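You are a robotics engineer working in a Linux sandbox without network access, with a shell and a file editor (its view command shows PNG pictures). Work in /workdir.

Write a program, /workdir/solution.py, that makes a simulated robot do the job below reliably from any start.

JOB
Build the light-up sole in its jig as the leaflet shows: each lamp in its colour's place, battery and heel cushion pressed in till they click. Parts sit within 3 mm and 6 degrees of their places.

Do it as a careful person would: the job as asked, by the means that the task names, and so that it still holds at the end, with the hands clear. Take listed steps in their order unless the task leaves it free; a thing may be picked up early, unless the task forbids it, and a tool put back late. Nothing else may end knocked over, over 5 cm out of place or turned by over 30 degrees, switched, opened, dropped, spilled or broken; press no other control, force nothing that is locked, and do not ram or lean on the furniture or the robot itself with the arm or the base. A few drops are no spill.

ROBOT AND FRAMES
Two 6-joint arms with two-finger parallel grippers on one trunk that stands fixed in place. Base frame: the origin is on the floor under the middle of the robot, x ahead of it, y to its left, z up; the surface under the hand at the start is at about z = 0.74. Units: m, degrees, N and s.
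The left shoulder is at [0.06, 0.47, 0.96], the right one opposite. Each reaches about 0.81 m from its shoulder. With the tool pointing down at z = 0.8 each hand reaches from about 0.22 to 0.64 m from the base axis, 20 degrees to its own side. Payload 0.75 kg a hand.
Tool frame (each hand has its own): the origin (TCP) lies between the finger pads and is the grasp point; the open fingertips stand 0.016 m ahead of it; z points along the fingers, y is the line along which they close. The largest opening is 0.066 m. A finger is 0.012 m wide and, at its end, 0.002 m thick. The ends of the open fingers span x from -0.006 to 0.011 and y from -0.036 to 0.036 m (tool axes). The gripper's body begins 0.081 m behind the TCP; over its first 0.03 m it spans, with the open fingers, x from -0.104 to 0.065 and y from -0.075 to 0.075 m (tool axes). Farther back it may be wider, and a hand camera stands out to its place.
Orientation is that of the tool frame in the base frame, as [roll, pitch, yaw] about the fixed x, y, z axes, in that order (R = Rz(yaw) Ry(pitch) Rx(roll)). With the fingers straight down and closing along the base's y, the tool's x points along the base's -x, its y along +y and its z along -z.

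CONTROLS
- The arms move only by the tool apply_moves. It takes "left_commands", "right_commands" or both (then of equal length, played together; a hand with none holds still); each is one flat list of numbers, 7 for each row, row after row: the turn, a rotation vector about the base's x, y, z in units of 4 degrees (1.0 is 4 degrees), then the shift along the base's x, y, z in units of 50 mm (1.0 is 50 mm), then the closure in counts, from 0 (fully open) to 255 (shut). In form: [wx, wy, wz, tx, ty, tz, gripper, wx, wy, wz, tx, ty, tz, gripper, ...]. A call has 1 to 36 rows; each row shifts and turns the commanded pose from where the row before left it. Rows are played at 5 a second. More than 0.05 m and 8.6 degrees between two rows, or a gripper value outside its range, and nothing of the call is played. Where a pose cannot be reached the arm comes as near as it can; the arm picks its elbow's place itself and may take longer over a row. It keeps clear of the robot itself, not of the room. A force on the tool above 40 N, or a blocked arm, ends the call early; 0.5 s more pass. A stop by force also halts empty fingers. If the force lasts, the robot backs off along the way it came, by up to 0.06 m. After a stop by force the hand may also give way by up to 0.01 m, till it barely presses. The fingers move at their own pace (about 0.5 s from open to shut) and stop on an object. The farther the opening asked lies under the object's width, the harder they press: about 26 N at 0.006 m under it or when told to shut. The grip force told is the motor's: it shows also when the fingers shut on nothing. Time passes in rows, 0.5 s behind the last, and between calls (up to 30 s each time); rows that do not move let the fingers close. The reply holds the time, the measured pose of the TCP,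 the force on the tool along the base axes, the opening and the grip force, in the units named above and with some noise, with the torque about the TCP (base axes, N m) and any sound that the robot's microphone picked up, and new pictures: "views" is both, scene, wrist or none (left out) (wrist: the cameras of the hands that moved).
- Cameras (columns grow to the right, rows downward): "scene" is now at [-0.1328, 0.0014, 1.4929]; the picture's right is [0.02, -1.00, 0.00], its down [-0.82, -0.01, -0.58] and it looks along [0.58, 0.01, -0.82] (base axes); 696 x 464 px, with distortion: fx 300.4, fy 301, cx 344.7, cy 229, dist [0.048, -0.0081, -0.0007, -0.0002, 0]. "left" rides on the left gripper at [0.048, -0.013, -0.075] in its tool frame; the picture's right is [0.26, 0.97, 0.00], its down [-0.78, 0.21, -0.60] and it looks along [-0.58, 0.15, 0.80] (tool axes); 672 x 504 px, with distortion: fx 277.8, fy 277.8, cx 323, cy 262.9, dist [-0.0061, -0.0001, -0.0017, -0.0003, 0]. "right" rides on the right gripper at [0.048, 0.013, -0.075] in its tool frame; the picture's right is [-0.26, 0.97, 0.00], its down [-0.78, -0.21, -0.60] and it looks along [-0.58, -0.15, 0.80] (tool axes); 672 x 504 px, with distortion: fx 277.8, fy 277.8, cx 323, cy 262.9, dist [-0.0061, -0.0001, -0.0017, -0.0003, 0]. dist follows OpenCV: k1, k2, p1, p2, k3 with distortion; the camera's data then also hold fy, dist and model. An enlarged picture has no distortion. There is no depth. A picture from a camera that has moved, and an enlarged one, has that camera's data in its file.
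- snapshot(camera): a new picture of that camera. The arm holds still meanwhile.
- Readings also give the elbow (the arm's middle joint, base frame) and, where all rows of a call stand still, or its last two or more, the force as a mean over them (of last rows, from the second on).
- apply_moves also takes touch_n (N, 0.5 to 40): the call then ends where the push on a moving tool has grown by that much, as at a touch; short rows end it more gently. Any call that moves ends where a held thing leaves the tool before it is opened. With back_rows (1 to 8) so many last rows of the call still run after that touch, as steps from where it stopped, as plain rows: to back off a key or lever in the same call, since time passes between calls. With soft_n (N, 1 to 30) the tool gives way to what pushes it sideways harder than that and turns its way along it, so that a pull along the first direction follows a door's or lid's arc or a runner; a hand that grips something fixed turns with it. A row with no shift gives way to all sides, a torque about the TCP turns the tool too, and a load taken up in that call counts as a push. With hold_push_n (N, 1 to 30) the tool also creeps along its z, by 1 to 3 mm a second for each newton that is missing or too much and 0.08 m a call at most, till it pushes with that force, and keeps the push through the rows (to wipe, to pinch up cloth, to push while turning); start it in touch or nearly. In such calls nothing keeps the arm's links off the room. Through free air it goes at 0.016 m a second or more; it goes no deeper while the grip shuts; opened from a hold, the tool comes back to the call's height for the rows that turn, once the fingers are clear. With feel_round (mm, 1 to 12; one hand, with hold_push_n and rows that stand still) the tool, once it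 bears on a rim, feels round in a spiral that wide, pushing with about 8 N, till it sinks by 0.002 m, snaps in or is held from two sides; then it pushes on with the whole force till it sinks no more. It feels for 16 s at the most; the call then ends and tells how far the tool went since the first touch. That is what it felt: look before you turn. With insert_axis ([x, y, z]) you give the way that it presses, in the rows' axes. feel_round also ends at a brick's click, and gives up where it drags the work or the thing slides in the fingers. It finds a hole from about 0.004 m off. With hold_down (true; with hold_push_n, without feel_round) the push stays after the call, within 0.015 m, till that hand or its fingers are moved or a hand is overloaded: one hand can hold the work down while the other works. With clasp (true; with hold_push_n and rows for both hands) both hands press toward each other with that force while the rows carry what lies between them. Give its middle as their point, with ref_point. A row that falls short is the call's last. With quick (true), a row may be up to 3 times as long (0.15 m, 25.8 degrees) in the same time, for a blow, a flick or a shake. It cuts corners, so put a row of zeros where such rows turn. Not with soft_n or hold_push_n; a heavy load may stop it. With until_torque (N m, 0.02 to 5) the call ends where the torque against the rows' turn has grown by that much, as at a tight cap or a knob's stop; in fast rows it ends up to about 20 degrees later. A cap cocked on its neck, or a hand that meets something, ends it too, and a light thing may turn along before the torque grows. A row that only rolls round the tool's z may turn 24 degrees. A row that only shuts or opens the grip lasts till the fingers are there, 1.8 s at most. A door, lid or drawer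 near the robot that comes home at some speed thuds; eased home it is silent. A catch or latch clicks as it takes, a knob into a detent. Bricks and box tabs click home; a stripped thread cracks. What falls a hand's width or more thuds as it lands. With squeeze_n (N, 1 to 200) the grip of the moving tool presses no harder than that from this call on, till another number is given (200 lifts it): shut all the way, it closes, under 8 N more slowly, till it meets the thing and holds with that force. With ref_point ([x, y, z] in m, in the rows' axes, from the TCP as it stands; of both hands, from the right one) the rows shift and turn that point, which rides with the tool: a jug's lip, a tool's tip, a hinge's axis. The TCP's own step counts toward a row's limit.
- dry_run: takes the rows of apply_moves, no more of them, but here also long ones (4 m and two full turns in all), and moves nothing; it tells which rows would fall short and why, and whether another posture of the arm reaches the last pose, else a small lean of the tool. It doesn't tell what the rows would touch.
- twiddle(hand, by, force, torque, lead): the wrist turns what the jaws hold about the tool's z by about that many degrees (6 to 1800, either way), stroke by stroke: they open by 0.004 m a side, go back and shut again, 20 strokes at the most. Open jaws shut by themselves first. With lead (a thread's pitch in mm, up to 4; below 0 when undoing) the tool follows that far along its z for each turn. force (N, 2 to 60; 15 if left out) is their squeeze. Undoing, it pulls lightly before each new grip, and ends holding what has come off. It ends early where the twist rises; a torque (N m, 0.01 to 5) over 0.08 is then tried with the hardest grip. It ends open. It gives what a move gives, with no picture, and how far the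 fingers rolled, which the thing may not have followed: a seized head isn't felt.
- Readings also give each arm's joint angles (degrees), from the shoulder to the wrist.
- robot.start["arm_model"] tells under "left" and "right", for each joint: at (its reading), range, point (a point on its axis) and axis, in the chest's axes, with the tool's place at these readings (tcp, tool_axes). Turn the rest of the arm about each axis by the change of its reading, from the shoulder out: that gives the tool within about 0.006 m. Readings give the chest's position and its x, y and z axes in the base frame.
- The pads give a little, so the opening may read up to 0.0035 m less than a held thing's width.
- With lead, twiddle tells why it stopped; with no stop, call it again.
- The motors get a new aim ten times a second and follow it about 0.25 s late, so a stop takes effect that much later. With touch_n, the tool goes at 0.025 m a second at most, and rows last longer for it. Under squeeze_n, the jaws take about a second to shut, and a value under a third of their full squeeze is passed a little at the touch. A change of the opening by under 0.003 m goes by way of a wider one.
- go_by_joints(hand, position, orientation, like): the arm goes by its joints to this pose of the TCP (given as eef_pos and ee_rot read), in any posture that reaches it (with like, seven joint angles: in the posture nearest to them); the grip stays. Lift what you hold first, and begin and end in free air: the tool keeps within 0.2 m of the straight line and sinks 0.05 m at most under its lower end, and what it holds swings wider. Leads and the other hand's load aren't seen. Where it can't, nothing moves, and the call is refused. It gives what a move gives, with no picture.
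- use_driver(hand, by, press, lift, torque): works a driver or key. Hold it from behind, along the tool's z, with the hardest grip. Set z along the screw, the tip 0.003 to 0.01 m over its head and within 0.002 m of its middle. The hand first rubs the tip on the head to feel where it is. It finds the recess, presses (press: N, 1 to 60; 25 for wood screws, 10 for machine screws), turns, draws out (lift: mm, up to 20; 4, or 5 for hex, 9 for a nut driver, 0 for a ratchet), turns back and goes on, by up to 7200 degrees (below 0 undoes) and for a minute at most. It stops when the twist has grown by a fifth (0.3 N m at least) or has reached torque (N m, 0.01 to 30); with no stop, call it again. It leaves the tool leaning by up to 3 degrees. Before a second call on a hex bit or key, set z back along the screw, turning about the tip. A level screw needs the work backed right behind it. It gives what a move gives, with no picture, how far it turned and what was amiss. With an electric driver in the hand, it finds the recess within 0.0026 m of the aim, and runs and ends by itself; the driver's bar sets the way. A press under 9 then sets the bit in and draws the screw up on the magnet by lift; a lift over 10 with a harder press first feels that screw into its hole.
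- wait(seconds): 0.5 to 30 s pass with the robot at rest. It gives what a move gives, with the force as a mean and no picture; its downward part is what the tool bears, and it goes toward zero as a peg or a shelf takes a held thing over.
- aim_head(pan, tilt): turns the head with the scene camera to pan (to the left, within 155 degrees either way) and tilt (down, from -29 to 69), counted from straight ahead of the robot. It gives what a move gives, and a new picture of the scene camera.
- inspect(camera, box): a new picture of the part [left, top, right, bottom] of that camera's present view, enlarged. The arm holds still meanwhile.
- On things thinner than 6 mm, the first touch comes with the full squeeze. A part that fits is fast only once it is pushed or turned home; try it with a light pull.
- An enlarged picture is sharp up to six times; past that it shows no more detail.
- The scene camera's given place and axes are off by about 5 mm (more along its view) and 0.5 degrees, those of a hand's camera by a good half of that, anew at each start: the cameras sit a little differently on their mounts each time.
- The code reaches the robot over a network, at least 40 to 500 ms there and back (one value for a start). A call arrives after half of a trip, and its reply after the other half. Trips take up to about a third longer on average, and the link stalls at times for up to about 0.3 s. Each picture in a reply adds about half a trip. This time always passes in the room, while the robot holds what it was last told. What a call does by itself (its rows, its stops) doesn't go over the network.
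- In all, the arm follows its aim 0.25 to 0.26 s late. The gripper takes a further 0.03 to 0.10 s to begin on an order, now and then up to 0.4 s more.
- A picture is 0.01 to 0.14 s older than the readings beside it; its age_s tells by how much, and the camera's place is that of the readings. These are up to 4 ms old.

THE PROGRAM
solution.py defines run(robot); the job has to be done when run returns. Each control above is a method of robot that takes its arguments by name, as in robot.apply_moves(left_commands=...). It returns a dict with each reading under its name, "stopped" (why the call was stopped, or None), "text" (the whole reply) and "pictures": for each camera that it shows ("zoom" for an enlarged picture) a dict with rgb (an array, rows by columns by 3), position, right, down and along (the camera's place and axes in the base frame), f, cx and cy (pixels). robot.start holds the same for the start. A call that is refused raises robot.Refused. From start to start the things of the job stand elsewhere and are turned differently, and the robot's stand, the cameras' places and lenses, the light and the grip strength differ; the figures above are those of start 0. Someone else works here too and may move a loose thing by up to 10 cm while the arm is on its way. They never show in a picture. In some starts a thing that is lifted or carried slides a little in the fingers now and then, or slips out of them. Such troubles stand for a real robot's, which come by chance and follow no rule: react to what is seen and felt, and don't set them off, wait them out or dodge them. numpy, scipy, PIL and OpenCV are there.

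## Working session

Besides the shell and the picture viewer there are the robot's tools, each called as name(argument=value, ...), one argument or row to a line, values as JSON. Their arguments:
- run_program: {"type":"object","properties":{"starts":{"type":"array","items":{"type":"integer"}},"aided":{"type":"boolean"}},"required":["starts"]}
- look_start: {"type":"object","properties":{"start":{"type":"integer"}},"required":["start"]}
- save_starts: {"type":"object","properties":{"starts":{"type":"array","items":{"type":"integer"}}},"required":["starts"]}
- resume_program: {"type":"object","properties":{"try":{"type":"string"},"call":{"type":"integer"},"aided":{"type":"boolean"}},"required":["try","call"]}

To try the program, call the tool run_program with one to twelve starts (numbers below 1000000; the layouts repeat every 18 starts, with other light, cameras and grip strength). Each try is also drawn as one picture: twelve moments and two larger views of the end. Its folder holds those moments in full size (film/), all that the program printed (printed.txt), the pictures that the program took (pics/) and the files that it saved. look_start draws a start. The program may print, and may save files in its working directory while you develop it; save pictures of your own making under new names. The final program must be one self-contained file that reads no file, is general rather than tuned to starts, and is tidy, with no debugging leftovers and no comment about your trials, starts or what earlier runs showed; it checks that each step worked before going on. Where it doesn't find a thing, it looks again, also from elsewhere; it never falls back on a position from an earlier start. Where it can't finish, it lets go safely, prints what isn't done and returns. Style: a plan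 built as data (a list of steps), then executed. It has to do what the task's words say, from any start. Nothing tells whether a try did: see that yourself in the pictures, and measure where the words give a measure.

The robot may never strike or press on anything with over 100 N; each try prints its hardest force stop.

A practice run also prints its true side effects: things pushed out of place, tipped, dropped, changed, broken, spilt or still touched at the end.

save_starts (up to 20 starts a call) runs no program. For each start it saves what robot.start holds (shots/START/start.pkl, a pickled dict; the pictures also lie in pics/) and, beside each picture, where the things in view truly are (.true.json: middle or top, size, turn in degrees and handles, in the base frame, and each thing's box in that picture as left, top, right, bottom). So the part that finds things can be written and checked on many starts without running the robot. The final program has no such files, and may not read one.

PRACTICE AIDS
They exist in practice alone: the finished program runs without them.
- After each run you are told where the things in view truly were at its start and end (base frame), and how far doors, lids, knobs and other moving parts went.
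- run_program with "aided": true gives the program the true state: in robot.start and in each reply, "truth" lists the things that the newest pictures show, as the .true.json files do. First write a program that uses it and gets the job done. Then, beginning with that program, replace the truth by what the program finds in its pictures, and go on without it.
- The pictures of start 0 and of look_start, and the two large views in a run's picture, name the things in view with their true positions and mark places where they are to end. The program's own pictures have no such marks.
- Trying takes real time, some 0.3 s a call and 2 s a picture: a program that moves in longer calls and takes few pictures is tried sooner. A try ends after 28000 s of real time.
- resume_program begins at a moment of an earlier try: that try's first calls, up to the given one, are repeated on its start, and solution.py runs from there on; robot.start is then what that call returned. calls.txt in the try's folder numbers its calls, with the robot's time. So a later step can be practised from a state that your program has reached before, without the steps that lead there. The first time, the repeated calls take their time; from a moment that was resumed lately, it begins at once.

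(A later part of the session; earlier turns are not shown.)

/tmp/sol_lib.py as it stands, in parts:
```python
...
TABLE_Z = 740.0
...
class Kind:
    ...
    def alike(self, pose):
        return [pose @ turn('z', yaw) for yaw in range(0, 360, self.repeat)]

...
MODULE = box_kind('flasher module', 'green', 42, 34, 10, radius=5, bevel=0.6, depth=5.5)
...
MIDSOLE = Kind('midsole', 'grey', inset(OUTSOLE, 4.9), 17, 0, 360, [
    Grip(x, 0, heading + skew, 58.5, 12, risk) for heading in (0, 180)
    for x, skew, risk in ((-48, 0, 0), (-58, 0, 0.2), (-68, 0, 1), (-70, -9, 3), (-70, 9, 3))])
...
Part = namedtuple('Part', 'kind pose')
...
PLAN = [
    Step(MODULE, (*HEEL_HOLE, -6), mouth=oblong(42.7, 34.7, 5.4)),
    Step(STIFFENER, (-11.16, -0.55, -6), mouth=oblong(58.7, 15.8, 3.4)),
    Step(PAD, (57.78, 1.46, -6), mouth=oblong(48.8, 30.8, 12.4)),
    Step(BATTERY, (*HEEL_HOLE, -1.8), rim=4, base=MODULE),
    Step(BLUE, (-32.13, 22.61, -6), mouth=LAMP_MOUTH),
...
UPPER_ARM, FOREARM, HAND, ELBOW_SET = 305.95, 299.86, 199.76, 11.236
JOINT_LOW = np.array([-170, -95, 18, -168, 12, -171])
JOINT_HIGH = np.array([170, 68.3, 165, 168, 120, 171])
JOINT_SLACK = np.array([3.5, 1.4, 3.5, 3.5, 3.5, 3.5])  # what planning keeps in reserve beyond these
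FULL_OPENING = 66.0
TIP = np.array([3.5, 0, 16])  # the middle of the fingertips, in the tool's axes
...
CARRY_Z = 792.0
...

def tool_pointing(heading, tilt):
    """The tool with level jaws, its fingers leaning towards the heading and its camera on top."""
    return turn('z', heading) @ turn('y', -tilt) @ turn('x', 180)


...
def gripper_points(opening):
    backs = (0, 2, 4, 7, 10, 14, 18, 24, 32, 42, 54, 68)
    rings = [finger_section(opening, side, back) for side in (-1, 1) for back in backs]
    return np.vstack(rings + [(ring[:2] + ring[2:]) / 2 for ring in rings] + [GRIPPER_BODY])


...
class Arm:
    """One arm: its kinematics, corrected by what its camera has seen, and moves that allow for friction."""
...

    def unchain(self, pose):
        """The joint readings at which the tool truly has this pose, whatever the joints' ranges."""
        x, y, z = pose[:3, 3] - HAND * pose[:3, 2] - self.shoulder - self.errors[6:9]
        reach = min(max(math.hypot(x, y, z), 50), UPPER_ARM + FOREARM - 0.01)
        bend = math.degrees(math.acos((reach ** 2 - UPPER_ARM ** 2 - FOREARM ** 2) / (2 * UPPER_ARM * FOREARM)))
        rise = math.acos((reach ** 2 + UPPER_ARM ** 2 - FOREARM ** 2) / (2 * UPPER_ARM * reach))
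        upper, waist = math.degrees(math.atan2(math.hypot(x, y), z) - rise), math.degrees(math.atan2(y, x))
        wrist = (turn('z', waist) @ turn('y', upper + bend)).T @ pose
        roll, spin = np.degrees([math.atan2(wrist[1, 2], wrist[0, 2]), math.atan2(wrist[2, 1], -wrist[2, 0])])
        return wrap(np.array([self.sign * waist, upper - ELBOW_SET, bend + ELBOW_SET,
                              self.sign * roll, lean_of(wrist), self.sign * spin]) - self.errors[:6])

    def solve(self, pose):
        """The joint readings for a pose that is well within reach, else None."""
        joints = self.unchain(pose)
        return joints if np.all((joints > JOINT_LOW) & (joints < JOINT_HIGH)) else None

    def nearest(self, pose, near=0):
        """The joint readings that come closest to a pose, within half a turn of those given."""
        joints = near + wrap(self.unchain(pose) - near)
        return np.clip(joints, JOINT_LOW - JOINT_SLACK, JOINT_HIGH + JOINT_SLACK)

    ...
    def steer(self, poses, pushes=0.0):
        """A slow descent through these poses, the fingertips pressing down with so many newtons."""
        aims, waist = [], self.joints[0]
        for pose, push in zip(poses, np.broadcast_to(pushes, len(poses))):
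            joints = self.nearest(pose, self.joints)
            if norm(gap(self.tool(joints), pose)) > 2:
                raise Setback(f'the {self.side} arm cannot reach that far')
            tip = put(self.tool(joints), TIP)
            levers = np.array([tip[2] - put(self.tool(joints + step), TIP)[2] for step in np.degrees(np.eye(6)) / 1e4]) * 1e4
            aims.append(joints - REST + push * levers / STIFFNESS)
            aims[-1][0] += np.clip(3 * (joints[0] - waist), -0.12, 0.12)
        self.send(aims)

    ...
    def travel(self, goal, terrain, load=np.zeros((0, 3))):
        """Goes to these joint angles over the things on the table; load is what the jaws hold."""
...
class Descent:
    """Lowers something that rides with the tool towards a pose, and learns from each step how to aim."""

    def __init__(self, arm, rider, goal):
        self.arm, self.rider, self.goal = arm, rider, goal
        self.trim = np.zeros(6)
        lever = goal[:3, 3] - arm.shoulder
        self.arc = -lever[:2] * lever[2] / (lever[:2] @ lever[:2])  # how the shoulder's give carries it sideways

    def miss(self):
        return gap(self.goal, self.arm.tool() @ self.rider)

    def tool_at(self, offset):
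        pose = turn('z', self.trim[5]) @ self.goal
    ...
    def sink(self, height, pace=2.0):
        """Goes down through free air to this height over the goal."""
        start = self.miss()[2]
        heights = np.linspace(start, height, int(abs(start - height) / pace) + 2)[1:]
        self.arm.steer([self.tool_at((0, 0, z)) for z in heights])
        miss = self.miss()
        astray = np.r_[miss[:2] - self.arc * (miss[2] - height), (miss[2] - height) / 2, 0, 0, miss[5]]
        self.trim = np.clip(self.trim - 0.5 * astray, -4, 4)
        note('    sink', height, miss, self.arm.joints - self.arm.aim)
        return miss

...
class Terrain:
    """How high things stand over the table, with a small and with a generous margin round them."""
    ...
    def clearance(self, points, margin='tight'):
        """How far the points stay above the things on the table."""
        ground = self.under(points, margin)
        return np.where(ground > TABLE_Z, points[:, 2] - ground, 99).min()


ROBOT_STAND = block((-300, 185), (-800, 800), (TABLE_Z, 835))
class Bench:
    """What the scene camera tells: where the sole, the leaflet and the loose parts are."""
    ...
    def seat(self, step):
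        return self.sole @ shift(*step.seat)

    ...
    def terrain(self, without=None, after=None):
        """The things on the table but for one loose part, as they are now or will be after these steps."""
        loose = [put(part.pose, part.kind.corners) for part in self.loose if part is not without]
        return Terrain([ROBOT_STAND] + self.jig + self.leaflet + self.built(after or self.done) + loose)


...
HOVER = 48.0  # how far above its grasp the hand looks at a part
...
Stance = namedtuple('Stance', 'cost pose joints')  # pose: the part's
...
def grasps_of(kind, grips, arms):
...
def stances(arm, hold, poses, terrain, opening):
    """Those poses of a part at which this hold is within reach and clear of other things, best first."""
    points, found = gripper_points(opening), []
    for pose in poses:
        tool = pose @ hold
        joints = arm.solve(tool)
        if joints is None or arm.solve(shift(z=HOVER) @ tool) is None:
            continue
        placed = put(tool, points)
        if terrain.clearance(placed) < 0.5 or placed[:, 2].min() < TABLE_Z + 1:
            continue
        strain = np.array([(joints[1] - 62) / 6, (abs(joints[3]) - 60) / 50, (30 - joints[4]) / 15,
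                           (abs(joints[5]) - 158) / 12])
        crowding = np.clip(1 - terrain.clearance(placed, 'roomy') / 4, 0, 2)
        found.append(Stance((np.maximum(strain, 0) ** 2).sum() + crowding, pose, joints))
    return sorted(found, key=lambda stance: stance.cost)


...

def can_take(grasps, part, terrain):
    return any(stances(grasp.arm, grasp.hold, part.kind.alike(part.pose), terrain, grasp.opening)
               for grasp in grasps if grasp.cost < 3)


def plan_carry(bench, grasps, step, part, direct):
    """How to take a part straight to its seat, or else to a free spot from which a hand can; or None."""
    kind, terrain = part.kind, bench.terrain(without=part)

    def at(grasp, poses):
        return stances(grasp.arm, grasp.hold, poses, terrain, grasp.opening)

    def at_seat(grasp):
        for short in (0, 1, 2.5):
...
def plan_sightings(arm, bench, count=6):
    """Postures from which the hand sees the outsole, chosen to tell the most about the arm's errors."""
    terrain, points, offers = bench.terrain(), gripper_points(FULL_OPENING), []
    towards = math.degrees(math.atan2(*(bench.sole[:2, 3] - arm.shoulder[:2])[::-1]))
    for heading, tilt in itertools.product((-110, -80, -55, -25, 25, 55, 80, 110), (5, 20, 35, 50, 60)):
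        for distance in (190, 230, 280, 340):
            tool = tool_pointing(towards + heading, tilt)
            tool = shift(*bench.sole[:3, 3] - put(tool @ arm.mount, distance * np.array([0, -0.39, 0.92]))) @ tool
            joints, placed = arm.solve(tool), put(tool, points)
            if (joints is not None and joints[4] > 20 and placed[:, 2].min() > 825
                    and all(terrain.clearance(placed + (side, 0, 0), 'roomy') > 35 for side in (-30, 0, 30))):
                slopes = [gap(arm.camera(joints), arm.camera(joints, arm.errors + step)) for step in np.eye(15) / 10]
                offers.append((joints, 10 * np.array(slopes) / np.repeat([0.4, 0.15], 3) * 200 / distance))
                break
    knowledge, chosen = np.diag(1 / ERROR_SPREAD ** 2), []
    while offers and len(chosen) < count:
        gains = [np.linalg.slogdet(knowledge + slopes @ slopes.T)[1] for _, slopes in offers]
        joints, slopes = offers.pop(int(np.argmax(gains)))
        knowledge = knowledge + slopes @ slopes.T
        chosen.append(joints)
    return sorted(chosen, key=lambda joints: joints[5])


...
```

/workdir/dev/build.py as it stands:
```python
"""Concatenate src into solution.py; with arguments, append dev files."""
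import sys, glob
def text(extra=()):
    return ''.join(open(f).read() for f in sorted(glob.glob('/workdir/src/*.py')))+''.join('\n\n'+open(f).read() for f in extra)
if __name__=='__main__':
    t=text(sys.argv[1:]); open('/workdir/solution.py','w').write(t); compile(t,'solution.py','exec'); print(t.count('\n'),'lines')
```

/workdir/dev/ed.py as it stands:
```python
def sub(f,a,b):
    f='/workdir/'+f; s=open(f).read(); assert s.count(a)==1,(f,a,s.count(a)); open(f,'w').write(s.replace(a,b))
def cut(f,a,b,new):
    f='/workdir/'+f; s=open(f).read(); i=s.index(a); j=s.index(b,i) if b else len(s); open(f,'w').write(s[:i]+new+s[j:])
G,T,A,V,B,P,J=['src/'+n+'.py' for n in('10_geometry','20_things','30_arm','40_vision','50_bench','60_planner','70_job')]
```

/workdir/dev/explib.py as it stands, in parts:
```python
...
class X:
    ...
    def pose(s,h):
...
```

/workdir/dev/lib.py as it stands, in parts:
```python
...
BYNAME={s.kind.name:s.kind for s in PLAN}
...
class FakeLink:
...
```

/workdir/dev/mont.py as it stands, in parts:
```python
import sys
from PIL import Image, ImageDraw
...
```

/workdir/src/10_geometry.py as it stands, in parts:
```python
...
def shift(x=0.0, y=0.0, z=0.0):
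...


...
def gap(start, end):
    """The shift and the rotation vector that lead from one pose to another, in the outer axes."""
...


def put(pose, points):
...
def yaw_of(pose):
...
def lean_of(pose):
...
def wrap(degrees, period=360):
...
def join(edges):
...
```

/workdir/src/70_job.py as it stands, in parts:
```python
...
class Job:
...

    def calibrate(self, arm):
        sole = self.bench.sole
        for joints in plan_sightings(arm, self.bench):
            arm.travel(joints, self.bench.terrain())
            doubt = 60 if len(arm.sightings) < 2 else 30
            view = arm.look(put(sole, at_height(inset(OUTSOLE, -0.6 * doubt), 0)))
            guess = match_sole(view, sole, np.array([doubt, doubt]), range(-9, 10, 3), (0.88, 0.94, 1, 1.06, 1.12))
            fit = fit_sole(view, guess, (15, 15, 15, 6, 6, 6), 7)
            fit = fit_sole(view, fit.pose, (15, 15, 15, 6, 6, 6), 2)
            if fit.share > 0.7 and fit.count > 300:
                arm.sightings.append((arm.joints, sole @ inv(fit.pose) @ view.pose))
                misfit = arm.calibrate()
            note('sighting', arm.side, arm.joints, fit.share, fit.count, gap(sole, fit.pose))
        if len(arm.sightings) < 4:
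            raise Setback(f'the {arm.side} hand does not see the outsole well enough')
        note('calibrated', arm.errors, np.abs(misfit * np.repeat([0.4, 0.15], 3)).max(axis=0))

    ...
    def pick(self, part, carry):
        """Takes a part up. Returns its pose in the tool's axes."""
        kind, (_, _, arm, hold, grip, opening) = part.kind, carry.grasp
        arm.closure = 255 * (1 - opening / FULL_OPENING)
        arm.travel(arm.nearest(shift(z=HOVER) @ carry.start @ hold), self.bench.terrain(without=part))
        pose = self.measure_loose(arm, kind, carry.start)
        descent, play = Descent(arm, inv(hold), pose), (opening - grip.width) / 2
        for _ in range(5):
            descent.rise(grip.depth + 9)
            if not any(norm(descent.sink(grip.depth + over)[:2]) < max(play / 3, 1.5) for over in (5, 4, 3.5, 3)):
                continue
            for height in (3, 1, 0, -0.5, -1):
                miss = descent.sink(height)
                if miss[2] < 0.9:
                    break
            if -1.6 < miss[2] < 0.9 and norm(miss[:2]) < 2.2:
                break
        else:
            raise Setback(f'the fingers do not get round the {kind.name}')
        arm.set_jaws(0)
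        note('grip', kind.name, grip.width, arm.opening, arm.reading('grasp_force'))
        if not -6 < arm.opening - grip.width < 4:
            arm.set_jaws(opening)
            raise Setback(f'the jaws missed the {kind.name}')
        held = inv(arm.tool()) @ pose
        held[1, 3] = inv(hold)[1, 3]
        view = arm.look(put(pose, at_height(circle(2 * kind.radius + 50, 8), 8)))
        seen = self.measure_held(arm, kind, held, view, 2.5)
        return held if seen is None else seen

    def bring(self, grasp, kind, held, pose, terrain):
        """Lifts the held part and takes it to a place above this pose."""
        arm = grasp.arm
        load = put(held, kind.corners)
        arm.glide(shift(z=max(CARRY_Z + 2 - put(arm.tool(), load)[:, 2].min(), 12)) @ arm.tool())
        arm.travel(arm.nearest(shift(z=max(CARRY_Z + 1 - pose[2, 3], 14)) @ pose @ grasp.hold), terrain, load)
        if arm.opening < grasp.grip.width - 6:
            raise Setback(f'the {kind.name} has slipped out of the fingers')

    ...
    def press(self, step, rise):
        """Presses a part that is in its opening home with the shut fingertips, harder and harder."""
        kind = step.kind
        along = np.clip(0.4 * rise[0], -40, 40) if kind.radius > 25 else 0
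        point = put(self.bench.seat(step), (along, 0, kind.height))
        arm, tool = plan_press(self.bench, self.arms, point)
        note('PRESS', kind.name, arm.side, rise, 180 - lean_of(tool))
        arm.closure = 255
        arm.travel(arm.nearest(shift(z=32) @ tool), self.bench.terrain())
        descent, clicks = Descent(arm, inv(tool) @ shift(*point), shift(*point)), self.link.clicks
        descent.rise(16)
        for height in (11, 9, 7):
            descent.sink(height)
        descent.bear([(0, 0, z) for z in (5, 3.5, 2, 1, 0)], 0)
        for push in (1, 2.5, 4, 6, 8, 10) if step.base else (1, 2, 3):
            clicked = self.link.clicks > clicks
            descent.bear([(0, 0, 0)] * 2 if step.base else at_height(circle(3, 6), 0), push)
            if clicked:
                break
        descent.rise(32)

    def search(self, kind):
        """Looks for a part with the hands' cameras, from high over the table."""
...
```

```bash
cd /workdir; echo 24; grep "gather" runs/022_start24/notes.txt | head -3; echo 23; grep -v "sink\|bear\|sighting" runs/022_start23/notes.txt | cut -c1-230 | sed -n 1,16p; echo 33;  grep -A22 "gather" runs/022_start33/notes.txt | grep -v "sink\|bear"| cut -c1-230 | head -12; awk '/^\[34[0-9]\] PLAN green/{p=1} p' runs/022_start33/notes.txt | cut -c1-230 | head -24; echo 18; awk '/PLAN red lamp/{p=1} p' runs/022_start18/notes.txt | cut -c1-230 | head -36
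```

```text
24
[44] gather green lamp [665.89  64.79 740.  ] None
23
[25] calibrated [ -0.68  -0.41  -0.3    3.58  -2.37   0.43 -14.34  13.06  -2.52  -3.32  -1.66   3.87  -0.04   0.06   0.05] [0.4  0.63 1.81 0.35 0.39 0.13]
[40] calibrated [  0.42   0.41  -0.16  -2.29  -2.64   0.58 -17.62  10.14   1.41  -0.49  -1.19  -1.54  -0.33   0.06   0.05] [0.61 0.23 0.49 0.19 0.09 0.14]
[47] rise flasher module 0.0 0.0 0.0 0.0
[47] PLAN flasher module left False 28.07 34 tilt 25.0 5.5 47 [271.99 186.11 740.  ] [ 39.79  32.12 112.03  29.31  50.99  49.52] [ 33.92  31.42 113.53  31.03  49.12  51.32]
[49] loose flasher module 1.0 162 [-0.04  0.09 -0.66  0.21  0.07 -0.01] [-1.23  1.42  0.14]
[59] grip flasher module 34 32.7 28.0
[60] held 1.0 99 [-0.46  0.24 -0.03 -0.08  0.12  0.3 ]
[71] rise flasher module 0.0 0.0 0.0 0.0
[71] PLAN flasher module left False 28.01 34 tilt 25.0 5.5 47 [304.13 208.12 740.  ] [ 33.83  31.98 112.33  30.55  49.79  51.57] [ 33.92  31.42 113.53  31.03  49.12  51.32]
[73] loose flasher module 1.0 162 [-0.03  0.05 -0.28  0.2   0.12 -0.04] [-1.08  1.05  0.12]
[82] grip flasher module 34 32.6 27.7
[83] held 1.0 99 [ 0.06  0.28  0.14 -0.15  0.08  0.51]
[94] rise flasher module 0.0 0.0 0.0 0.0
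[94] PLAN flasher module left False 28.0 34 tilt 25.0 5.5 47 [302.28 209.79 740.  ] [ 33.75  31.65 113.04  30.84  49.39  51.42] [ 33.92  31.42 113.53  31.03  49.12  51.32]
[96] loose flasher module 1.0 162 [-0.05  0.08 -0.72  0.05 -0.04 -0.  ] [-1.2   1.   -0.23]
[106] grip flasher module 34 33.0 28.0
33
[342] PLAN green lamp left True 0.86 14 tilt 18.0 9.5 27 [433.53 114.44 740.  ] [  48.46   38.26   95.82  -19.04   31.58 -140.64] [  33.71   53.12   61.56  -15.17   51.3  -142.37]
[344] loose green lamp 1.0 45 [-0.12 -0.07 -0.7   0.   -0.01  0.  ] [0.16 0.55 0.  ]
[346]     sink 14.5 [ 1.81  3.59 22.31 -0.22 -0.71 -0.55] [-0.45 -0.94  1.47 -0.35 -0.33 -0.65]
[347]     sink 13.5 [-0.62  5.   16.06  0.61 -0.43  0.03] [-0.36 -0.88  2.06 -1.1  -0.04  0.25]
[348]     sink 13.0 [-0.18  4.42 14.34  0.64 -0.39  0.03] [-0.37 -0.86  2.17 -1.11 -0.11  0.26]
[349]     sink 12.5 [-0.2   4.57 12.63  0.73 -0.35  0.04] [-0.34 -0.75  2.16 -1.19 -0.09  0.39]
[351]     sink 14.5 [ 0.56  3.56 13.9   0.66 -0.27  0.09] [-0.35 -0.51  1.82 -0.98 -0.01  0.27]
[352]     sink 13.5 [ 0.63  3.24 13.99  0.61 -0.33  0.01] [-0.36 -0.58  1.75 -0.97  0.05  0.2 ]
[353]     sink 13.0 [ 1.2   2.49 14.23  0.44 -0.51  0.09] [-0.36 -0.62  1.68 -1.11 -0.07  0.42]
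[354]     sink 12.5 [ 1.13  2.48 14.16  0.56 -0.55 -0.28] [-0.38 -0.68  1.6  -1.04  0.07 -0.02]
[356]     sink 14.5 [ 1.42  1.92 14.18  0.3  -0.57 -0.  ] [-0.45 -0.45  1.57 -0.97 -0.33  0.09]
[357]     sink 13.5 [ 1.57  1.46 14.15  0.14 -0.68  0.06] [-0.5  -0.5   1.49 -0.96 -0.39  0.11]
[358]     sink 3 [ 0.47  0.72  5.49  0.06 -0.83 -0.3 ] [-0.41 -0.8   1.65 -1.03 -0.45 -0.06]
[359]     sink 1 [-0.46  1.63  2.74  0.31 -0.6  -0.33] [-0.41 -0.82  1.73 -0.81 -0.21 -0.46]
[360]     sink 0 [-0.49  2.21  1.31  0.3  -0.54  0.22] [-0.38 -0.83  1.86 -0.95 -0.21  0.08]
[361]     sink -0.5 [-0.6   2.57 -0.21  0.44 -0.45  0.2 ] [-0.34 -0.72  1.86 -1.04 -0.14  0.27]
[363]     sink 14.5 [ 1.48  2.49 16.46  0.14 -0.66  0.1 ] [-0.51 -0.9   1.84 -0.89 -0.35 -0.  ]
[364]     sink 13.5 [ 1.39  2.   15.67  0.04 -0.71  0.21] [-0.5  -0.87  1.76 -0.95 -0.37  0.22]
[365]     sink 13.0 [ 1.71  1.26 15.67 -0.09 -0.87 -0.01] [-0.5  -0.88  1.71 -1.01 -0.52  0.18]
[366]     sink 3 [ 1.01  0.98  5.73 -0.   -0.93 -0.12] [-0.42 -0.88  1.73 -1.24 -0.5   0.33]
[367]     sink 1 [ 0.51  1.34  3.51  0.04 -0.84 -0.18] [-0.44 -0.91  1.81 -1.11 -0.5   0.09]
[368]     sink 0 [-0.09  2.07  1.89  0.28 -0.67 -0.15] [-0.43 -0.86  1.81 -1.01 -0.27 -0.09]
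[369]     sink -0.5 [-0.24  2.2   1.6   0.31 -0.63 -0.15] [-0.41 -0.94  1.9  -0.96 -0.25 -0.18]
[370]     sink -1 [-0.63  2.71 -0.21  0.45 -0.51 -0.14] [-0.38 -0.83  1.98 -0.95 -0.25 -0.23]
18
[230] PLAN red lamp left True 4.63 14 tilt 46.0 9.5 27 [457.   -12.22 740.  ] [ 62.57  59.38  63.98 -57.82  50.   -83.49] [  40.32   66.89   44.41  -18.52   25.63 -158.63]
[232] loose red lamp 1.0 44 [ 0.01 -0.   -0.01 -0.01 -0.04  0.  ] [ 0.22 -0.29  0.  ]
[234]     sink 14.5 [-0.14 -0.47 16.81 -0.42 -0.04  0.33] [0.14 0.25 0.42 0.1  0.17 0.35]
[235]     sink 3 [-2.11  0.73  1.62 -0.04  0.63 -0.13] [ 0.2   0.18  0.87  0.71 -0.1  -0.29]
[236]     sink 1 [-0.93  1.58  0.13 -0.02  0.62 -0.09] [ 0.12  0.    1.21  0.56 -0.25 -0.17]
[237] grip red lamp 14 12.5 28.4
[238] held 1.0 29 [ 0.69  0.13  0.68 -0.02  0.07 -0.02]
[242] held 1.0 29 [-0.07 -0.08 -0.08 -0.    0.04 -0.  ]
[242] base 0.97 165 [ 0.66 -0.4  -0.49  0.25 -0.53  0.3 ]
[243]     sink 6 [-2.68  1.88  3.33  0.39  0.77  0.17] [-0.05  0.27  0.93  0.39  0.6  -0.15]
[244]     sink 4 [-2.31  1.38  0.96  0.42  0.75 -0.05] [ 0.19  0.15  1.38  0.32  0.25 -0.16]
[245]     sink 3 [-0.62  0.32  1.01  0.19  0.6  -0.05] [ 0.14  0.29  1.17  0.41  0.04 -0.2 ]
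[246]     sink 2.5 [-0.46  0.36  0.9   0.2   0.6  -0.04] [-0.02  0.31  1.14  0.43  0.05 -0.24]
[247]     bear 1.5 [-0.3   1.01 -3.62  0.16  0.49  0.21] [ 4.9 -3.6  3.4]
[248]     bear 1.5 [ 0.1   0.66 -3.99  0.07  0.5   0.31] [-9.2  7.3  6.7]
[249]     bear 1.5 [ 0.11  0.27 -3.99  0.35  0.44 -0.07] [0.  0.5 5.3]
[249] SET red lamp 5.5 [ 0.11  0.27 -3.99  0.35  0.44 -0.07]
[255] rise flasher module 1.0 -0.23 0.13 0.49
[255] rise stiffener 0.63 0.47 1.82 2.54
[255] rise forefoot pad 1.0 -0.24 0.36 0.45
[255] rise battery 1.0 -0.78 -0.56 0.32
[255] rise blue lamp 0.79 -0.15 -0.12 0.14
[255] rise stiffener 0.63 0.47 1.82 2.54
[255] newcomer stiffener 0.35
[269] SETBACK no stiffener is to be seen within reach
[272] rise flasher module 1.0 -0.2 0.1 0.49
[272] rise forefoot pad 1.0 -0.23 0.35 0.44
[272] rise battery 1.0 -0.78 -0.55 0.32
[272] rise blue lamp 0.79 -0.15 -0.12 0.15
[272] rise stiffener 0.62 0.46 1.89 2.55
[272] newcomer stiffener 0.35
[286] SETBACK no stiffener is to be seen within reach
[289] rise flasher module 1.0 -0.2 0.12 0.49
[289] rise forefoot pad 1.0 -0.21 0.33 0.45
[289] rise battery 1.0 -0.78 -0.55 0.32
[289] rise blue lamp 0.77 -0.16 -0.13 0.14
```

```bash
cd /workdir/dev; cat >> lib.py <<'E'
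def loadb(f):
    d=pickle.load(open('/workdir/runs/'+f,'rb')); b=Bench.__new__(Bench)
    for k in ('sole','eye','leaflet','span','jig','outsole'): setattr(b,k,d[k])
    b.loose=[Part(BYNAME[n],p) for n,p in d['loose']]; b.done=[PLAN[i] for i in d['done']]
    st=pickle.load(open('/workdir/shots/0/start.pkl','rb')); arms=[Arm(FakeLink(st),s) for s in ('left','right')]
    for a,e in zip(arms,d['errors']): a.errors=e
    return b,arms
def options(b,arms,kind,poses,terrain,top=8,opening=None):
    out=[]
    for g in grasps_of(kind,kind.grips,arms):
        for p in poses:
            tool=p@g.hold; j=g.arm.unchain(tool); over=np.maximum(j-JOINT_HIGH,JOINT_LOW-j); placed=put(tool,gripper_points(opening or g.opening))
            c=terrain.clearance(placed); t=placed[:,2].min()-TABLE_Z
            out.append((max(over.max(),0)+max(.5-c,0)+max(1-t,0),g.arm.side,round(180-lean_of(g.hold)),g.risk,g.grip,round(yaw_of(p)),j,round(c,1),round(t,1)))
    for o in sorted(out,key=lambda o:o[0])[:top]: print(round(o[0],2),*o[1:4],tuple(o[4])[2:5],*o[5:])
E
cat > v.py <<'E'
from lib import *
b,arms=loadb('022_start24/b0044.pkl'); print(b.sole[:3,3],b.leaflet[0][[0,1]],[a.errors[:9] for a in arms])
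p=[p for p in b.loose if p.pose[0,3]>650 and p.kind is GREEN][0]
options(b,arms,GREEN,GREEN.alike(p.pose),b.terrain(without=p))
b,arms=loadb('022_start23/b0047.pkl'); print(b.sole[:3,3],yaw_of(b.sole))
options(b,arms,MODULE,MODULE.alike(b.seat(PLAN[0])@shift(z=2.5)),b.terrain(),top=16,opening=45)
E
python3 v.py; grep -h calibrated ../runs/022*/notes.txt | cut -c1-130
```

```text
[553.25 122.1  762.  ] [[731. -54. 740.]
 [734. 382. 740.]] [array([  0.14,   0.03,  -0.18,   0.52,  -2.77,   1.87, -10.39,  -2.75,  -0.81]), array([-0.02,  0.42,  0.08, -0.93, -2.12,  0.63, -9.96, -4.29,  3.62])]
0.43 left 50 inf (0, 14, 5.5) -30 [ 33.89  68.34  45.37 -11.24  19.56  11.  ] 0.1 9.5
0.43 left 50 inf (0, 14, 5.5) -30 [ 33.89  68.34  45.37 -11.24  19.56  11.  ] 0.1 9.5
0.79 left 50 inf (0, 14, 5.5) -40 [ 31.11  68.7   44.62  21.17  21.16 -28.2 ] 0.1 9.5
0.79 left 50 inf (0, 14, 5.5) -40 [ 31.11  68.7   44.62  21.17  21.16 -28.2 ] 0.1 9.5
2.07 left 50 inf (0, 14, 5.5) -20 [ 36.61  69.98  41.95 -34.73  25.89  41.09] 0.1 9.5
2.07 left 50 inf (0, 14, 5.5) -20 [ 36.61  69.98  41.95 -34.73  25.89  41.09] 0.1 9.5
2.13 left 50 inf (0, 14, 7) -30 [ 33.89  68.54  45.26 -11.3   19.47  11.06] -1.4 8.0
2.13 left 50 inf (0, 14, 7) -30 [ 33.89  68.54  45.26 -11.3   19.47  11.06] -1.4 8.0
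[547.74 -64.14 762.  ] -90.24174596506073
0 right 50 inf (90, 42, 5.5) -90 [ 53.11  68.25  42.42 -52.34  51.92  83.26] 1.0 23.0
0 right 50 inf (90, 42, 4.5) -90 [ 53.11  68.12  42.49 -52.29  51.96  83.19] 2.0 24.0
0 right 50 inf (90, 42, 5.5) -90 [ 53.11  68.25  42.42 -52.34  51.92  83.26] 1.0 23.0
0 right 50 inf (90, 42, 4.5) -90 [ 53.11  68.12  42.49 -52.29  51.96  83.19] 2.0 24.0
0.25 right 46 4 (90, 42, 4.5) -90 [  52.67   68.55   40.43  -45.99   53.27 -102.14] 2.0 24.0
0.25 right 46 4 (90, 42, 4.5) -90 [  52.67   68.55   40.43  -45.99   53.27 -102.14] 2.0 24.0
0.37 right 46 False (90, 42, 5.5) -90 [  52.67   68.67   40.37  -46.03   53.22 -102.07] 1.0 23.0
0.37 right 46 False (90, 42, 5.5) -90 [  52.67   68.67   40.37  -46.03   53.22 -102.07] 1.0 23.0
1.14 right 43 4 (90, 42, 4.5) -90 [  52.04   69.44   37.01  -40.71   55.34 -107.28] 2.0 24.0
1.14 right 43 4 (90, 42, 4.5) -90 [  52.04   69.44   37.01  -40.71   55.34 -107.28] 2.0 24.0
1.27 right 43 False (90, 42, 5.5) -90 [  52.04   69.57   36.95  -40.75   55.29 -107.22] 1.0 23.0
1.27 right 43 False (90, 42, 5.5) -90 [  52.04   69.57   36.95  -40.75   55.29 -107.22] 1.0 23.0
1.45 right 44 inf (90, 42, 4.5) -90 [ 51.86  69.75  35.92 -41.47  55.5   72.62] 2.0 24.0
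1.45 right 44 inf (90, 42, 4.5) -90 [ 51.86  69.75  35.92 -41.47  55.5   72.62] 2.0 24.0
1.57 right 44 inf (90, 42, 5.5) -90 [ 51.86  69.87  35.86 -41.5   55.45  72.68] 1.0 23.0
1.57 right 44 inf (90, 42, 5.5) -90 [ 51.86  69.87  35.86 -41.5   55.45  72.68] 1.0 23.0
[25] calibrated [ 0.01 -0.25  0.07 -0.11 -1.11  3.1  -6.3  -3.69 -2.39  0.09 -1.85 -0.2  -0.19 -0.05 -0.07] [0.28 0.33 0.29 0.1  0
[40] calibrated [-0.49  0.19 -0.14  1.55  1.52 -0.59  2.99 -4.34  1.45  0.23  0.69  1.87 -0.17 -0.19 -0.14] [0.27 0.14 1.23 0.06 0
[25] calibrated [-0.31 -0.34  0.46  0.63  1.03 -2.46  0.26  3.61 -0.09 -1.61  0.38 -8.05 -0.16  0.06  0.07] [0.67 0.73 0.68 0.17 0
[38] calibrated [  1.57   0.36  -0.46  -4.69  -1.26  -1.73 -10.62   7.02  -0.46  -3.38  -0.93  -0.98   0.23   0.07   0.07] [0.18 0
[25] calibrated [-0.81  0.09 -0.27  1.33  0.96  0.07 -1.58 -1.71 -0.5   1.51  3.02 -0.93 -0.4   0.05  0.01] [0.27 0.36 0.46 0.24 0
[40] calibrated [-0.43  0.21 -0.4   2.21  0.78  1.61  2.22 -3.92  0.72  1.05  1.61  2.41  0.16 -0.04 -0.03] [0.22 0.27 0.36 0.06 0
[25] calibrated [ -0.68  -0.41  -0.3    3.58  -2.37   0.43 -14.34  13.06  -2.52  -3.32  -1.66   3.87  -0.04   0.06   0.05] [0.4  0
[40] calibrated [  0.42   0.41  -0.16  -2.29  -2.64   0.58 -17.62  10.14   1.41  -0.49  -1.19  -1.54  -0.33   0.06   0.05] [0.61 0
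[25] calibrated [  0.14   0.03  -0.18   0.52  -2.77   1.87 -10.39  -2.75  -0.81   0.64   0.25   0.    -0.32   0.07   0.02] [0.54 0
[40] calibrated [-0.02  0.42  0.08 -0.93 -2.12  0.63 -9.96 -4.29  3.62 -1.9  -0.36  0.26 -0.04  0.24  0.19] [0.29 0.3  0.63 0.22 0
[25] calibrated [ -0.45  -0.12  -0.31  -0.77  -1.29  -2.44 -11.83  -4.22  -2.32   1.22  -2.15   3.57   0.     0.01  -0.01] [0.31 0
[40] calibrated [ 1.45  0.28 -0.42 -2.1  -0.12 -0.15  5.09 -2.37 -0.27  2.84 -0.97  0.02  0.23 -0.   -0.04] [0.18 0.35 0.41 0.11 0
[25] calibrated [-1.78 -0.42  0.21  4.26  0.38  0.82  7.49 10.02 -1.75 -0.87 -2.09 -3.16 -0.06  0.23  0.15] [0.31 0.47 0.57 0.12 0
[40] calibrated [-0.92  0.28 -0.08  3.74 -1.89 -1.27  5.67  4.89  2.71 -0.16  1.52  1.28  0.11  0.29  0.16] [0.31 0.18 1.03 0.16 0
[25] calibrated [-0.82 -0.16 -0.1   2.94 -0.46  1.    8.71 -1.38 -0.64 -0.5  -1.48 -3.85  0.17 -0.1  -0.11] [0.31 0.67 1.67 0.35 0
[36] calibrated [-0.22  0.53  0.21  0.4  -2.52 -0.07  3.02 -4.31  5.57 -3.03 -0.34  0.37  0.31  0.27  0.21] [0.55 0.16 1.75 0.26 0
[25] calibrated [ 1.27  0.18 -0.18 -3.46 -2.37 -3.63 -4.12 -2.41 -1.11  0.26 -2.94  1.06  0.34  0.08  0.05] [1.41 0.66 0.34 0.27 0
[38] calibrated [-0.    0.61 -0.62 -0.63 -2.17  2.26 -9.14 -0.38  2.61 -4.84  0.66 -1.55  0.15 -0.06  0.02] [0.47 0.34 0.13 0.14 0
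[25] calibrated [-0.06  0.21 -0.35 -0.85  1.84  0.87  2.19 -1.94 -0.85  1.83  2.91 -2.06  0.1  -0.06 -0.09] [0.97 1.03 0.39 0.16 0
[38] calibrated [-0.42  0.21 -0.7   1.37 -0.84  3.39 -5.52 -0.4   1.15 -1.8  -1.79 -3.3  -0.49 -0.24 -0.12] [0.65 0.25 1.09 0.19 0
```

```bash
cd /workdir/dev; cat > v.py <<'E'
from ed import *
cut(A,"JOINT_LOW =","FULL_OPENING =",'''JOINT_LOW = np.array([-173, -98, 16, -171, 10, -174])
JOINT_HIGH = np.array([173, 69.5, 168, 171, 122, 174])
''')
sub(A,"def tool_pointing",'''def reserve(joints):
    """How far the joints stay from the ends of their ranges."""
    return np.minimum(joints - JOINT_LOW, JOINT_HIGH - joints).min()


def tool_pointing''')
sub(A,"    def unchain(self, pose):","    def solve(self, pose):")
cut(A,'''    def solve(self, pose):
        """The joint readings for a pose that is well''',"    def calibrate",'''    def nearest(self, pose, near):
        """The joint readings, within half a turn of those given, that lean the least from a pose."""
        joints = near + wrap(self.solve(pose) - near)
        if reserve(joints) >= 0:
            return joints
        return least_squares(lambda trial: gap(self.tool(trial), pose) * np.repeat([5, 1], 3),
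                             np.clip(joints, JOINT_LOW, JOINT_HIGH), bounds=(JOINT_LOW, JOINT_HIGH), max_nfev=15).x

    def above(self, pose, height):
        return self.nearest(shift(z=height) @ pose, self.solve(pose))

''')
sub(A,"if norm(gap(self.tool(joints), pose)) > 2:","if norm(gap(self.tool(joints), pose)) > 4.5:")
sub(A,"self.trim = np.clip(self.trim - 0.5 * astray, -4, 4)","self.trim = np.clip(self.trim - 0.5 * astray, -self.MOST_TRIM, self.MOST_TRIM)")
sub(A,'''how to aim."""

    def __init__(self, arm, rider''','''how to aim."""

    MOST_TRIM = np.array([10, 10, 4, 0, 0, 4])

    def __init__(self, arm, rider''')
sub(J,"arm.travel(arm.nearest(shift(z=HOVER) @ carry.start @ hold)","arm.travel(arm.above(carry.start @ hold, HOVER)")
sub(J,"arm.travel(arm.nearest(shift(z=max(CARRY_Z + 1 - pose[2, 3], 14)) @ pose @ grasp.hold)","arm.travel(arm.above(pose @ grasp.hold, max(CARRY_Z + 1 - pose[2, 3], 14))")
sub(J,"arm.travel(arm.nearest(shift(z=32) @ tool)","arm.travel(arm.above(tool, 32)")
cut(P,"        joints = arm.solve(tool)\n        if joints is None or","    return sorted(found",'''        joints = arm.solve(tool)
        if reserve(joints) < -1:
            continue
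        placed = put(tool, points)
        clearance = terrain.clearance(placed)
        if clearance < -0.5 or placed[:, 2].min() < TABLE_Z + 1:
            continue
        strain = np.array([(joints[1] - 62) / 6, (abs(joints[3]) - 60) / 50, (30 - joints[4]) / 15,
                           (abs(joints[5]) - 158) / 12, 1.2 - reserve(joints), 2 * (0.5 - clearance)])
        crowding = np.clip(1 - terrain.clearance(placed, 'roomy') / 4, 0, 2)
        found.append(Stance((np.maximum(strain, 0) ** 2).sum() + crowding, pose, joints))
''')
cut(P,"def can_take","def plan_carry",'''def can_take(grasps, part, terrain):
    """Whether a hand can take a part with ease."""
    return any(grasp.cost + stance.cost < 5 for grasp in grasps if grasp.cost < 3
               for stance in stances(grasp.arm, grasp.hold, part.kind.alike(part.pose), terrain, grasp.opening))


''')
sub(P,"if (joints is not None and joints[4] > 20 and","if (reserve(joints) > 2 and joints[4] > 20 and")
cut(B,"        loose = [put(part.pose, part.kind.corners)",None,'''        spare = shift(z=2)  # a finger may come to rest on what a part is set into, but on nothing else
        loose = [put(spare @ part.pose, part.kind.corners) for part in self.loose if part is not without]
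        steps = after or self.done
        built = [body if step.kind in (MODULE, MIDSOLE) else put(spare, body) for step, body in zip(steps, self.built(steps))]
        return Terrain([ROBOT_STAND] + self.jig + self.leaflet + built + loose)
''')
E
python3 v.py; sed -i 's/g.arm.unchain(/g.arm.solve(/' lib.py
(python3 t14.py 0 1 2 3 4 5 6 7 8 > /tmp/o1 &  python3 t14.py 9 10 11 12 13 14 15 16 17 > /tmp/o2; wait); cat /tmp/o1 /tmp/o2
```

```text
0 (12): flaL1 stiL5 forL6R3 batL1 redR7L5 redL6 redR15* redL1 redL1 redR2 midR7L4* heeL1 11
1 (12): flaL1 stiL2 forL4R1 batL1 redR4L2 redL2 redR4 redR3 redR1 redR1 midR3L0 heeL3 4
2 (12): flaL1 stiL1 forL1 batL1 redL1 redL1 redL2 redL1 redL1 redL1 midR3L0 heeL1 2
3 (11): flaL1 stiL2 forL4R1 batL1 redR4L2 redR4L1 redR4 redR3 redR1 red? midR3L0 heeL1 5
4 (12): flaL1 stiR5R3 forL6R1 batL1 redR6 redR2 redR2 redL1 redR1 redR1 midR3L1 heeL1 5
5 (12): flaL3 stiL4R1 forL4R1 batL3 redR2 redR1 redR1 redR1 redR1 redR1 midR4 heeR1 2
6 (12): [red 7f] flaL1 stiL1 forL1 batL1 redL1 redR3L1 redL2 redL1 redL1 redL1 midR4L1 heeL1 3
7 (12): flaL1 stiL2 forL4R1 batL1 redL2 redR4L1 redR4 redL1 redL1 redR1 midR3L0 heeL1 4
8 (12): [mid NoneNone] flaL2 stiL3 forL3R1 batL1 redL5 redL2 redR4 redL1 redR1 redR1 midR0DR3L0 heeL1 4
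9 (12): flaL1 stiL1 forL1 batL1 redR3L1 redL1 redR5L2 redL3 redL1 redL2 midR4L0 heeL1 4
10 (11): flaL5L3 stiR1 forL3R1 batL3 redR2 redR1 redR1 redR1 redR1 red? midR5R2 heeL1 4
11 (12): [mid NoneNone] flaL1 stiR3 forL4R1 batL1 redL5 redR2 redR5R1 redR1 redR1 redR1 midR0DR4L1 heeL1 6
12 (12): flaL2 stiR4 forL3R1 batL1 redR6 redR2 redR2 redR1 redR1 redR1 midR3L1 heeL1 5
13 (12): flaL1 stiL1 forL2 batL1 redL1 redR4L1 redL2 redL2 redL1 redR3 midR3L0 heeL1 3
14 (12): flaL1 stiL2 forL5R1 batL1 redR4L2 redR4L1 redR6 redR3 redL1 redR1 midR4L0 heeL1 6
15 (12): flaL1 stiL1 forL1 batL1 redL1 redL1 redL1 redL1 redL1 redL1 midR5*L1 heeL1 2
16 (12): flaL1 stiL1 forL3 batL1 redL1 redL1 redL2 redL1 redR4L1 redR3 midR3L0 heeL1 3
17 (12): flaL2 stiL1 forL2 batL1 redR4L1 redL1 redR4L2 redL1 redL1 redL1 midR3L0 heeL1 3
```

```bash
cd /workdir; cat > dev/summ.py <<'E'
"""One line for each carry that was not plain; -a for all."""
import sys,re,glob
import numpy as np
def arr(l): return np.array(re.findall(r'\[([^\[\]]*)\]',l)[1].split(),float)
ALL='-a' in sys.argv
for d in sorted(sum((glob.glob(f'/workdir/runs/{a}*') for a in sys.argv[1:] if a!='-a'),[])):
    print(d.split('/')[-1]); row=''; odd=False; sinks=bears=helds=0
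    for l in open(d+'/notes.txt'):
        w=l.split(); t=w[1] if len(w)>1 else ''
        if t=='PLAN':
            if row and (odd or ALL): print(row)
            m=re.search(r'PLAN (.*) (left|right) (\w+) (\S+) (\S+) tilt (\S+) (\S+)',l); row=f' {w[0]:6}{m[1][:12]:12} {m[2][0]}{"" if m[3]=="True" else " relay"} c{float(m[4]):.0f} t{float(m[6]):.0f} d{m[7]}'; sinks=bears=helds=0; odd=float(m[4])>7
        elif t=='sink': sinks+=1
        elif t=='bear': bears+=1
        elif t=='grip': row+=f' s{sinks}'; odd|=sinks>9
        elif t in('held','inhand'):
            a=arr(l); row+=f' h({float(w[2]):.1f} {a[0]:.1f},{a[1]:.1f})'; odd|=bool(helds and np.hypot(*a[:2])>0.7) or float(w[2])<0.45; helds+=1
        elif t=='base': a=arr(l); row+=f' b({float(w[2]):.1f} {a[0]:.1f},{a[1]:.1f})'; odd|=float(w[2])<0.7
        elif t=='SET': a=arr(l); row+=f' SET n{bears} z{a[2]:.1f}'; odd|=bears>5; bears=0
        elif t=='PRESS': row+=' PRESS'; odd|=w[2] not in('battery','heel')
        elif t=='HEARD': row+=' '+w[2]; odd|=w[2]!='snap'
        elif t in('SETBACK','newcomer','stray'): row+=' '+' '.join(w[1:])[:70]; odd=True
    if odd or ALL: print(row[:400])
E
python3 dev/summ.py 022 | cut -c1-220 | grep -v "flasher modu l relay c28"
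```

```text
022_start18
 [77]  stiffener    l c7 t46 d8 s5 h(0.7 0.1,0.8) h(0.8 -1.1,0.6) b(0.9 0.8,0.1) SET n5 z-5.4
 [203] blue lamp    l c3 t38 d9.5 s3 h(0.4 0.4,0.1) h(1.0 -0.2,-0.2) b(1.0 0.8,0.1) SET n1 z-4.8
 [230] red lamp     l c5 t46 d9.5 s3 h(1.0 0.7,0.1) h(1.0 -0.1,-0.1) b(1.0 0.7,-0.4) SET n3 z-4.0 newcomer stiffener 0.35 SETBACK no stiffener is to be seen within reach newcomer stiffener 0.35 SETBACK no stiffener is to
022_start20
 [234] green lamp   l c1 t25 d9.5 s13 h(1.0 0.2,0.1) h(0.5 0.0,-0.0) b(1.0 0.3,0.4) SET n3 z-5.3
022_start22
 [143] forefoot pad r c1 t25 d8 SETBACK the forefoot pad is no longer where it was
 [279] green lamp   r c1 t25 d9.5 s10 h(1.0 -0.1,-0.1) h(0.6 0.0,-0.1) b(1.0 -0.4,-0.4) SET n3 z-6.1
022_start23
022_start24
 [76]  stiffener    l c1 t25 d8 SETBACK the stiffener has been moved
 [222] red lamp     l c1 t25 d9.5 s16 h(1.0 0.0,0.1) h(0.5 0.0,-0.0) b(0.9 -0.3,0.9) SET n2 z-5.4
 [315] red lamp     l c1 t32 d9.5 s5 h(0.8 0.7,0.3) h(0.7 0.0,-0.0) b(1.0 0.3,0.9) SET n4 z-4.5 SETBACK no green lamp is to be seen within reach SETBACK no green lamp is to be seen within reach SETBACK no green lamp is t
022_start26
 [263] red lamp     l c3 t38 d9.5 s14 h(1.0 1.4,0.6) h(1.0 0.0,-0.0) b(0.9 0.7,0.3) SET n4 z-5.3
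 [365] midsole      r relay c0 t25 d8 s5 h(0.1 -0.2,0.8) SETBACK the right arm was stopped in row 18 (right hand): the held thi
022_start32
 [418] midsole      l c0 t25 d12 s6 h(1.0 0.1,-0.2) h(1.0 -0.0,0.0) b(0.9 0.2,0.4) SET n6 z-8.8
022_start33
 [73]  stiffener    l c1 t18 d8 s9 h(0.9 0.3,0.3) h(0.9 0.2,-0.1) b(1.0 0.8,0.7) SET n6 z-3.7
 [110] forefoot pad l c1 t25 d8 s5 h(1.0 0.3,0.3) h(1.0 -0.1,0.0) b(0.9 0.4,0.6) SET n7 z-3.2
 [255] green lamp   l c1 t32 d9.5 s5 h(1.0 0.7,0.5) h(0.8 -0.0,-0.1) b(1.0 0.6,1.2) SET n7 z-3.9 PRESS PRESS newcomer green lamp 0.68
 [316] green lamp   l relay c4 t18 d9.5 stray green lamp 0.96 43 [ 4.27 2.73 -0.24 -0.08 0.07 -0. ] [ 3.86 2.2 s9 h(1.0 -0.2,0.1)
 [342] green lamp   l c1 t18 d9.5 SETBACK the fingers do not get round the green lamp
 [380] green lamp   l c1 t25 d9.5 SETBACK the fingers do not get round the green lamp
 [414] green lamp   l c2 t10 d9.5 SETBACK the fingers do not get round the green lamp
 [446] green lamp   l c3 t32 d9.5 SETBACK the fingers do not get round the green lamp
022_start34
 [293] red lamp     l c1 t25 d9.5 s10 h(1.0 -0.1,0.5) h(1.0 -0.1,-0.0) b(0.9 -0.1,-0.0) SET n1 z-3.3
022_start35
```

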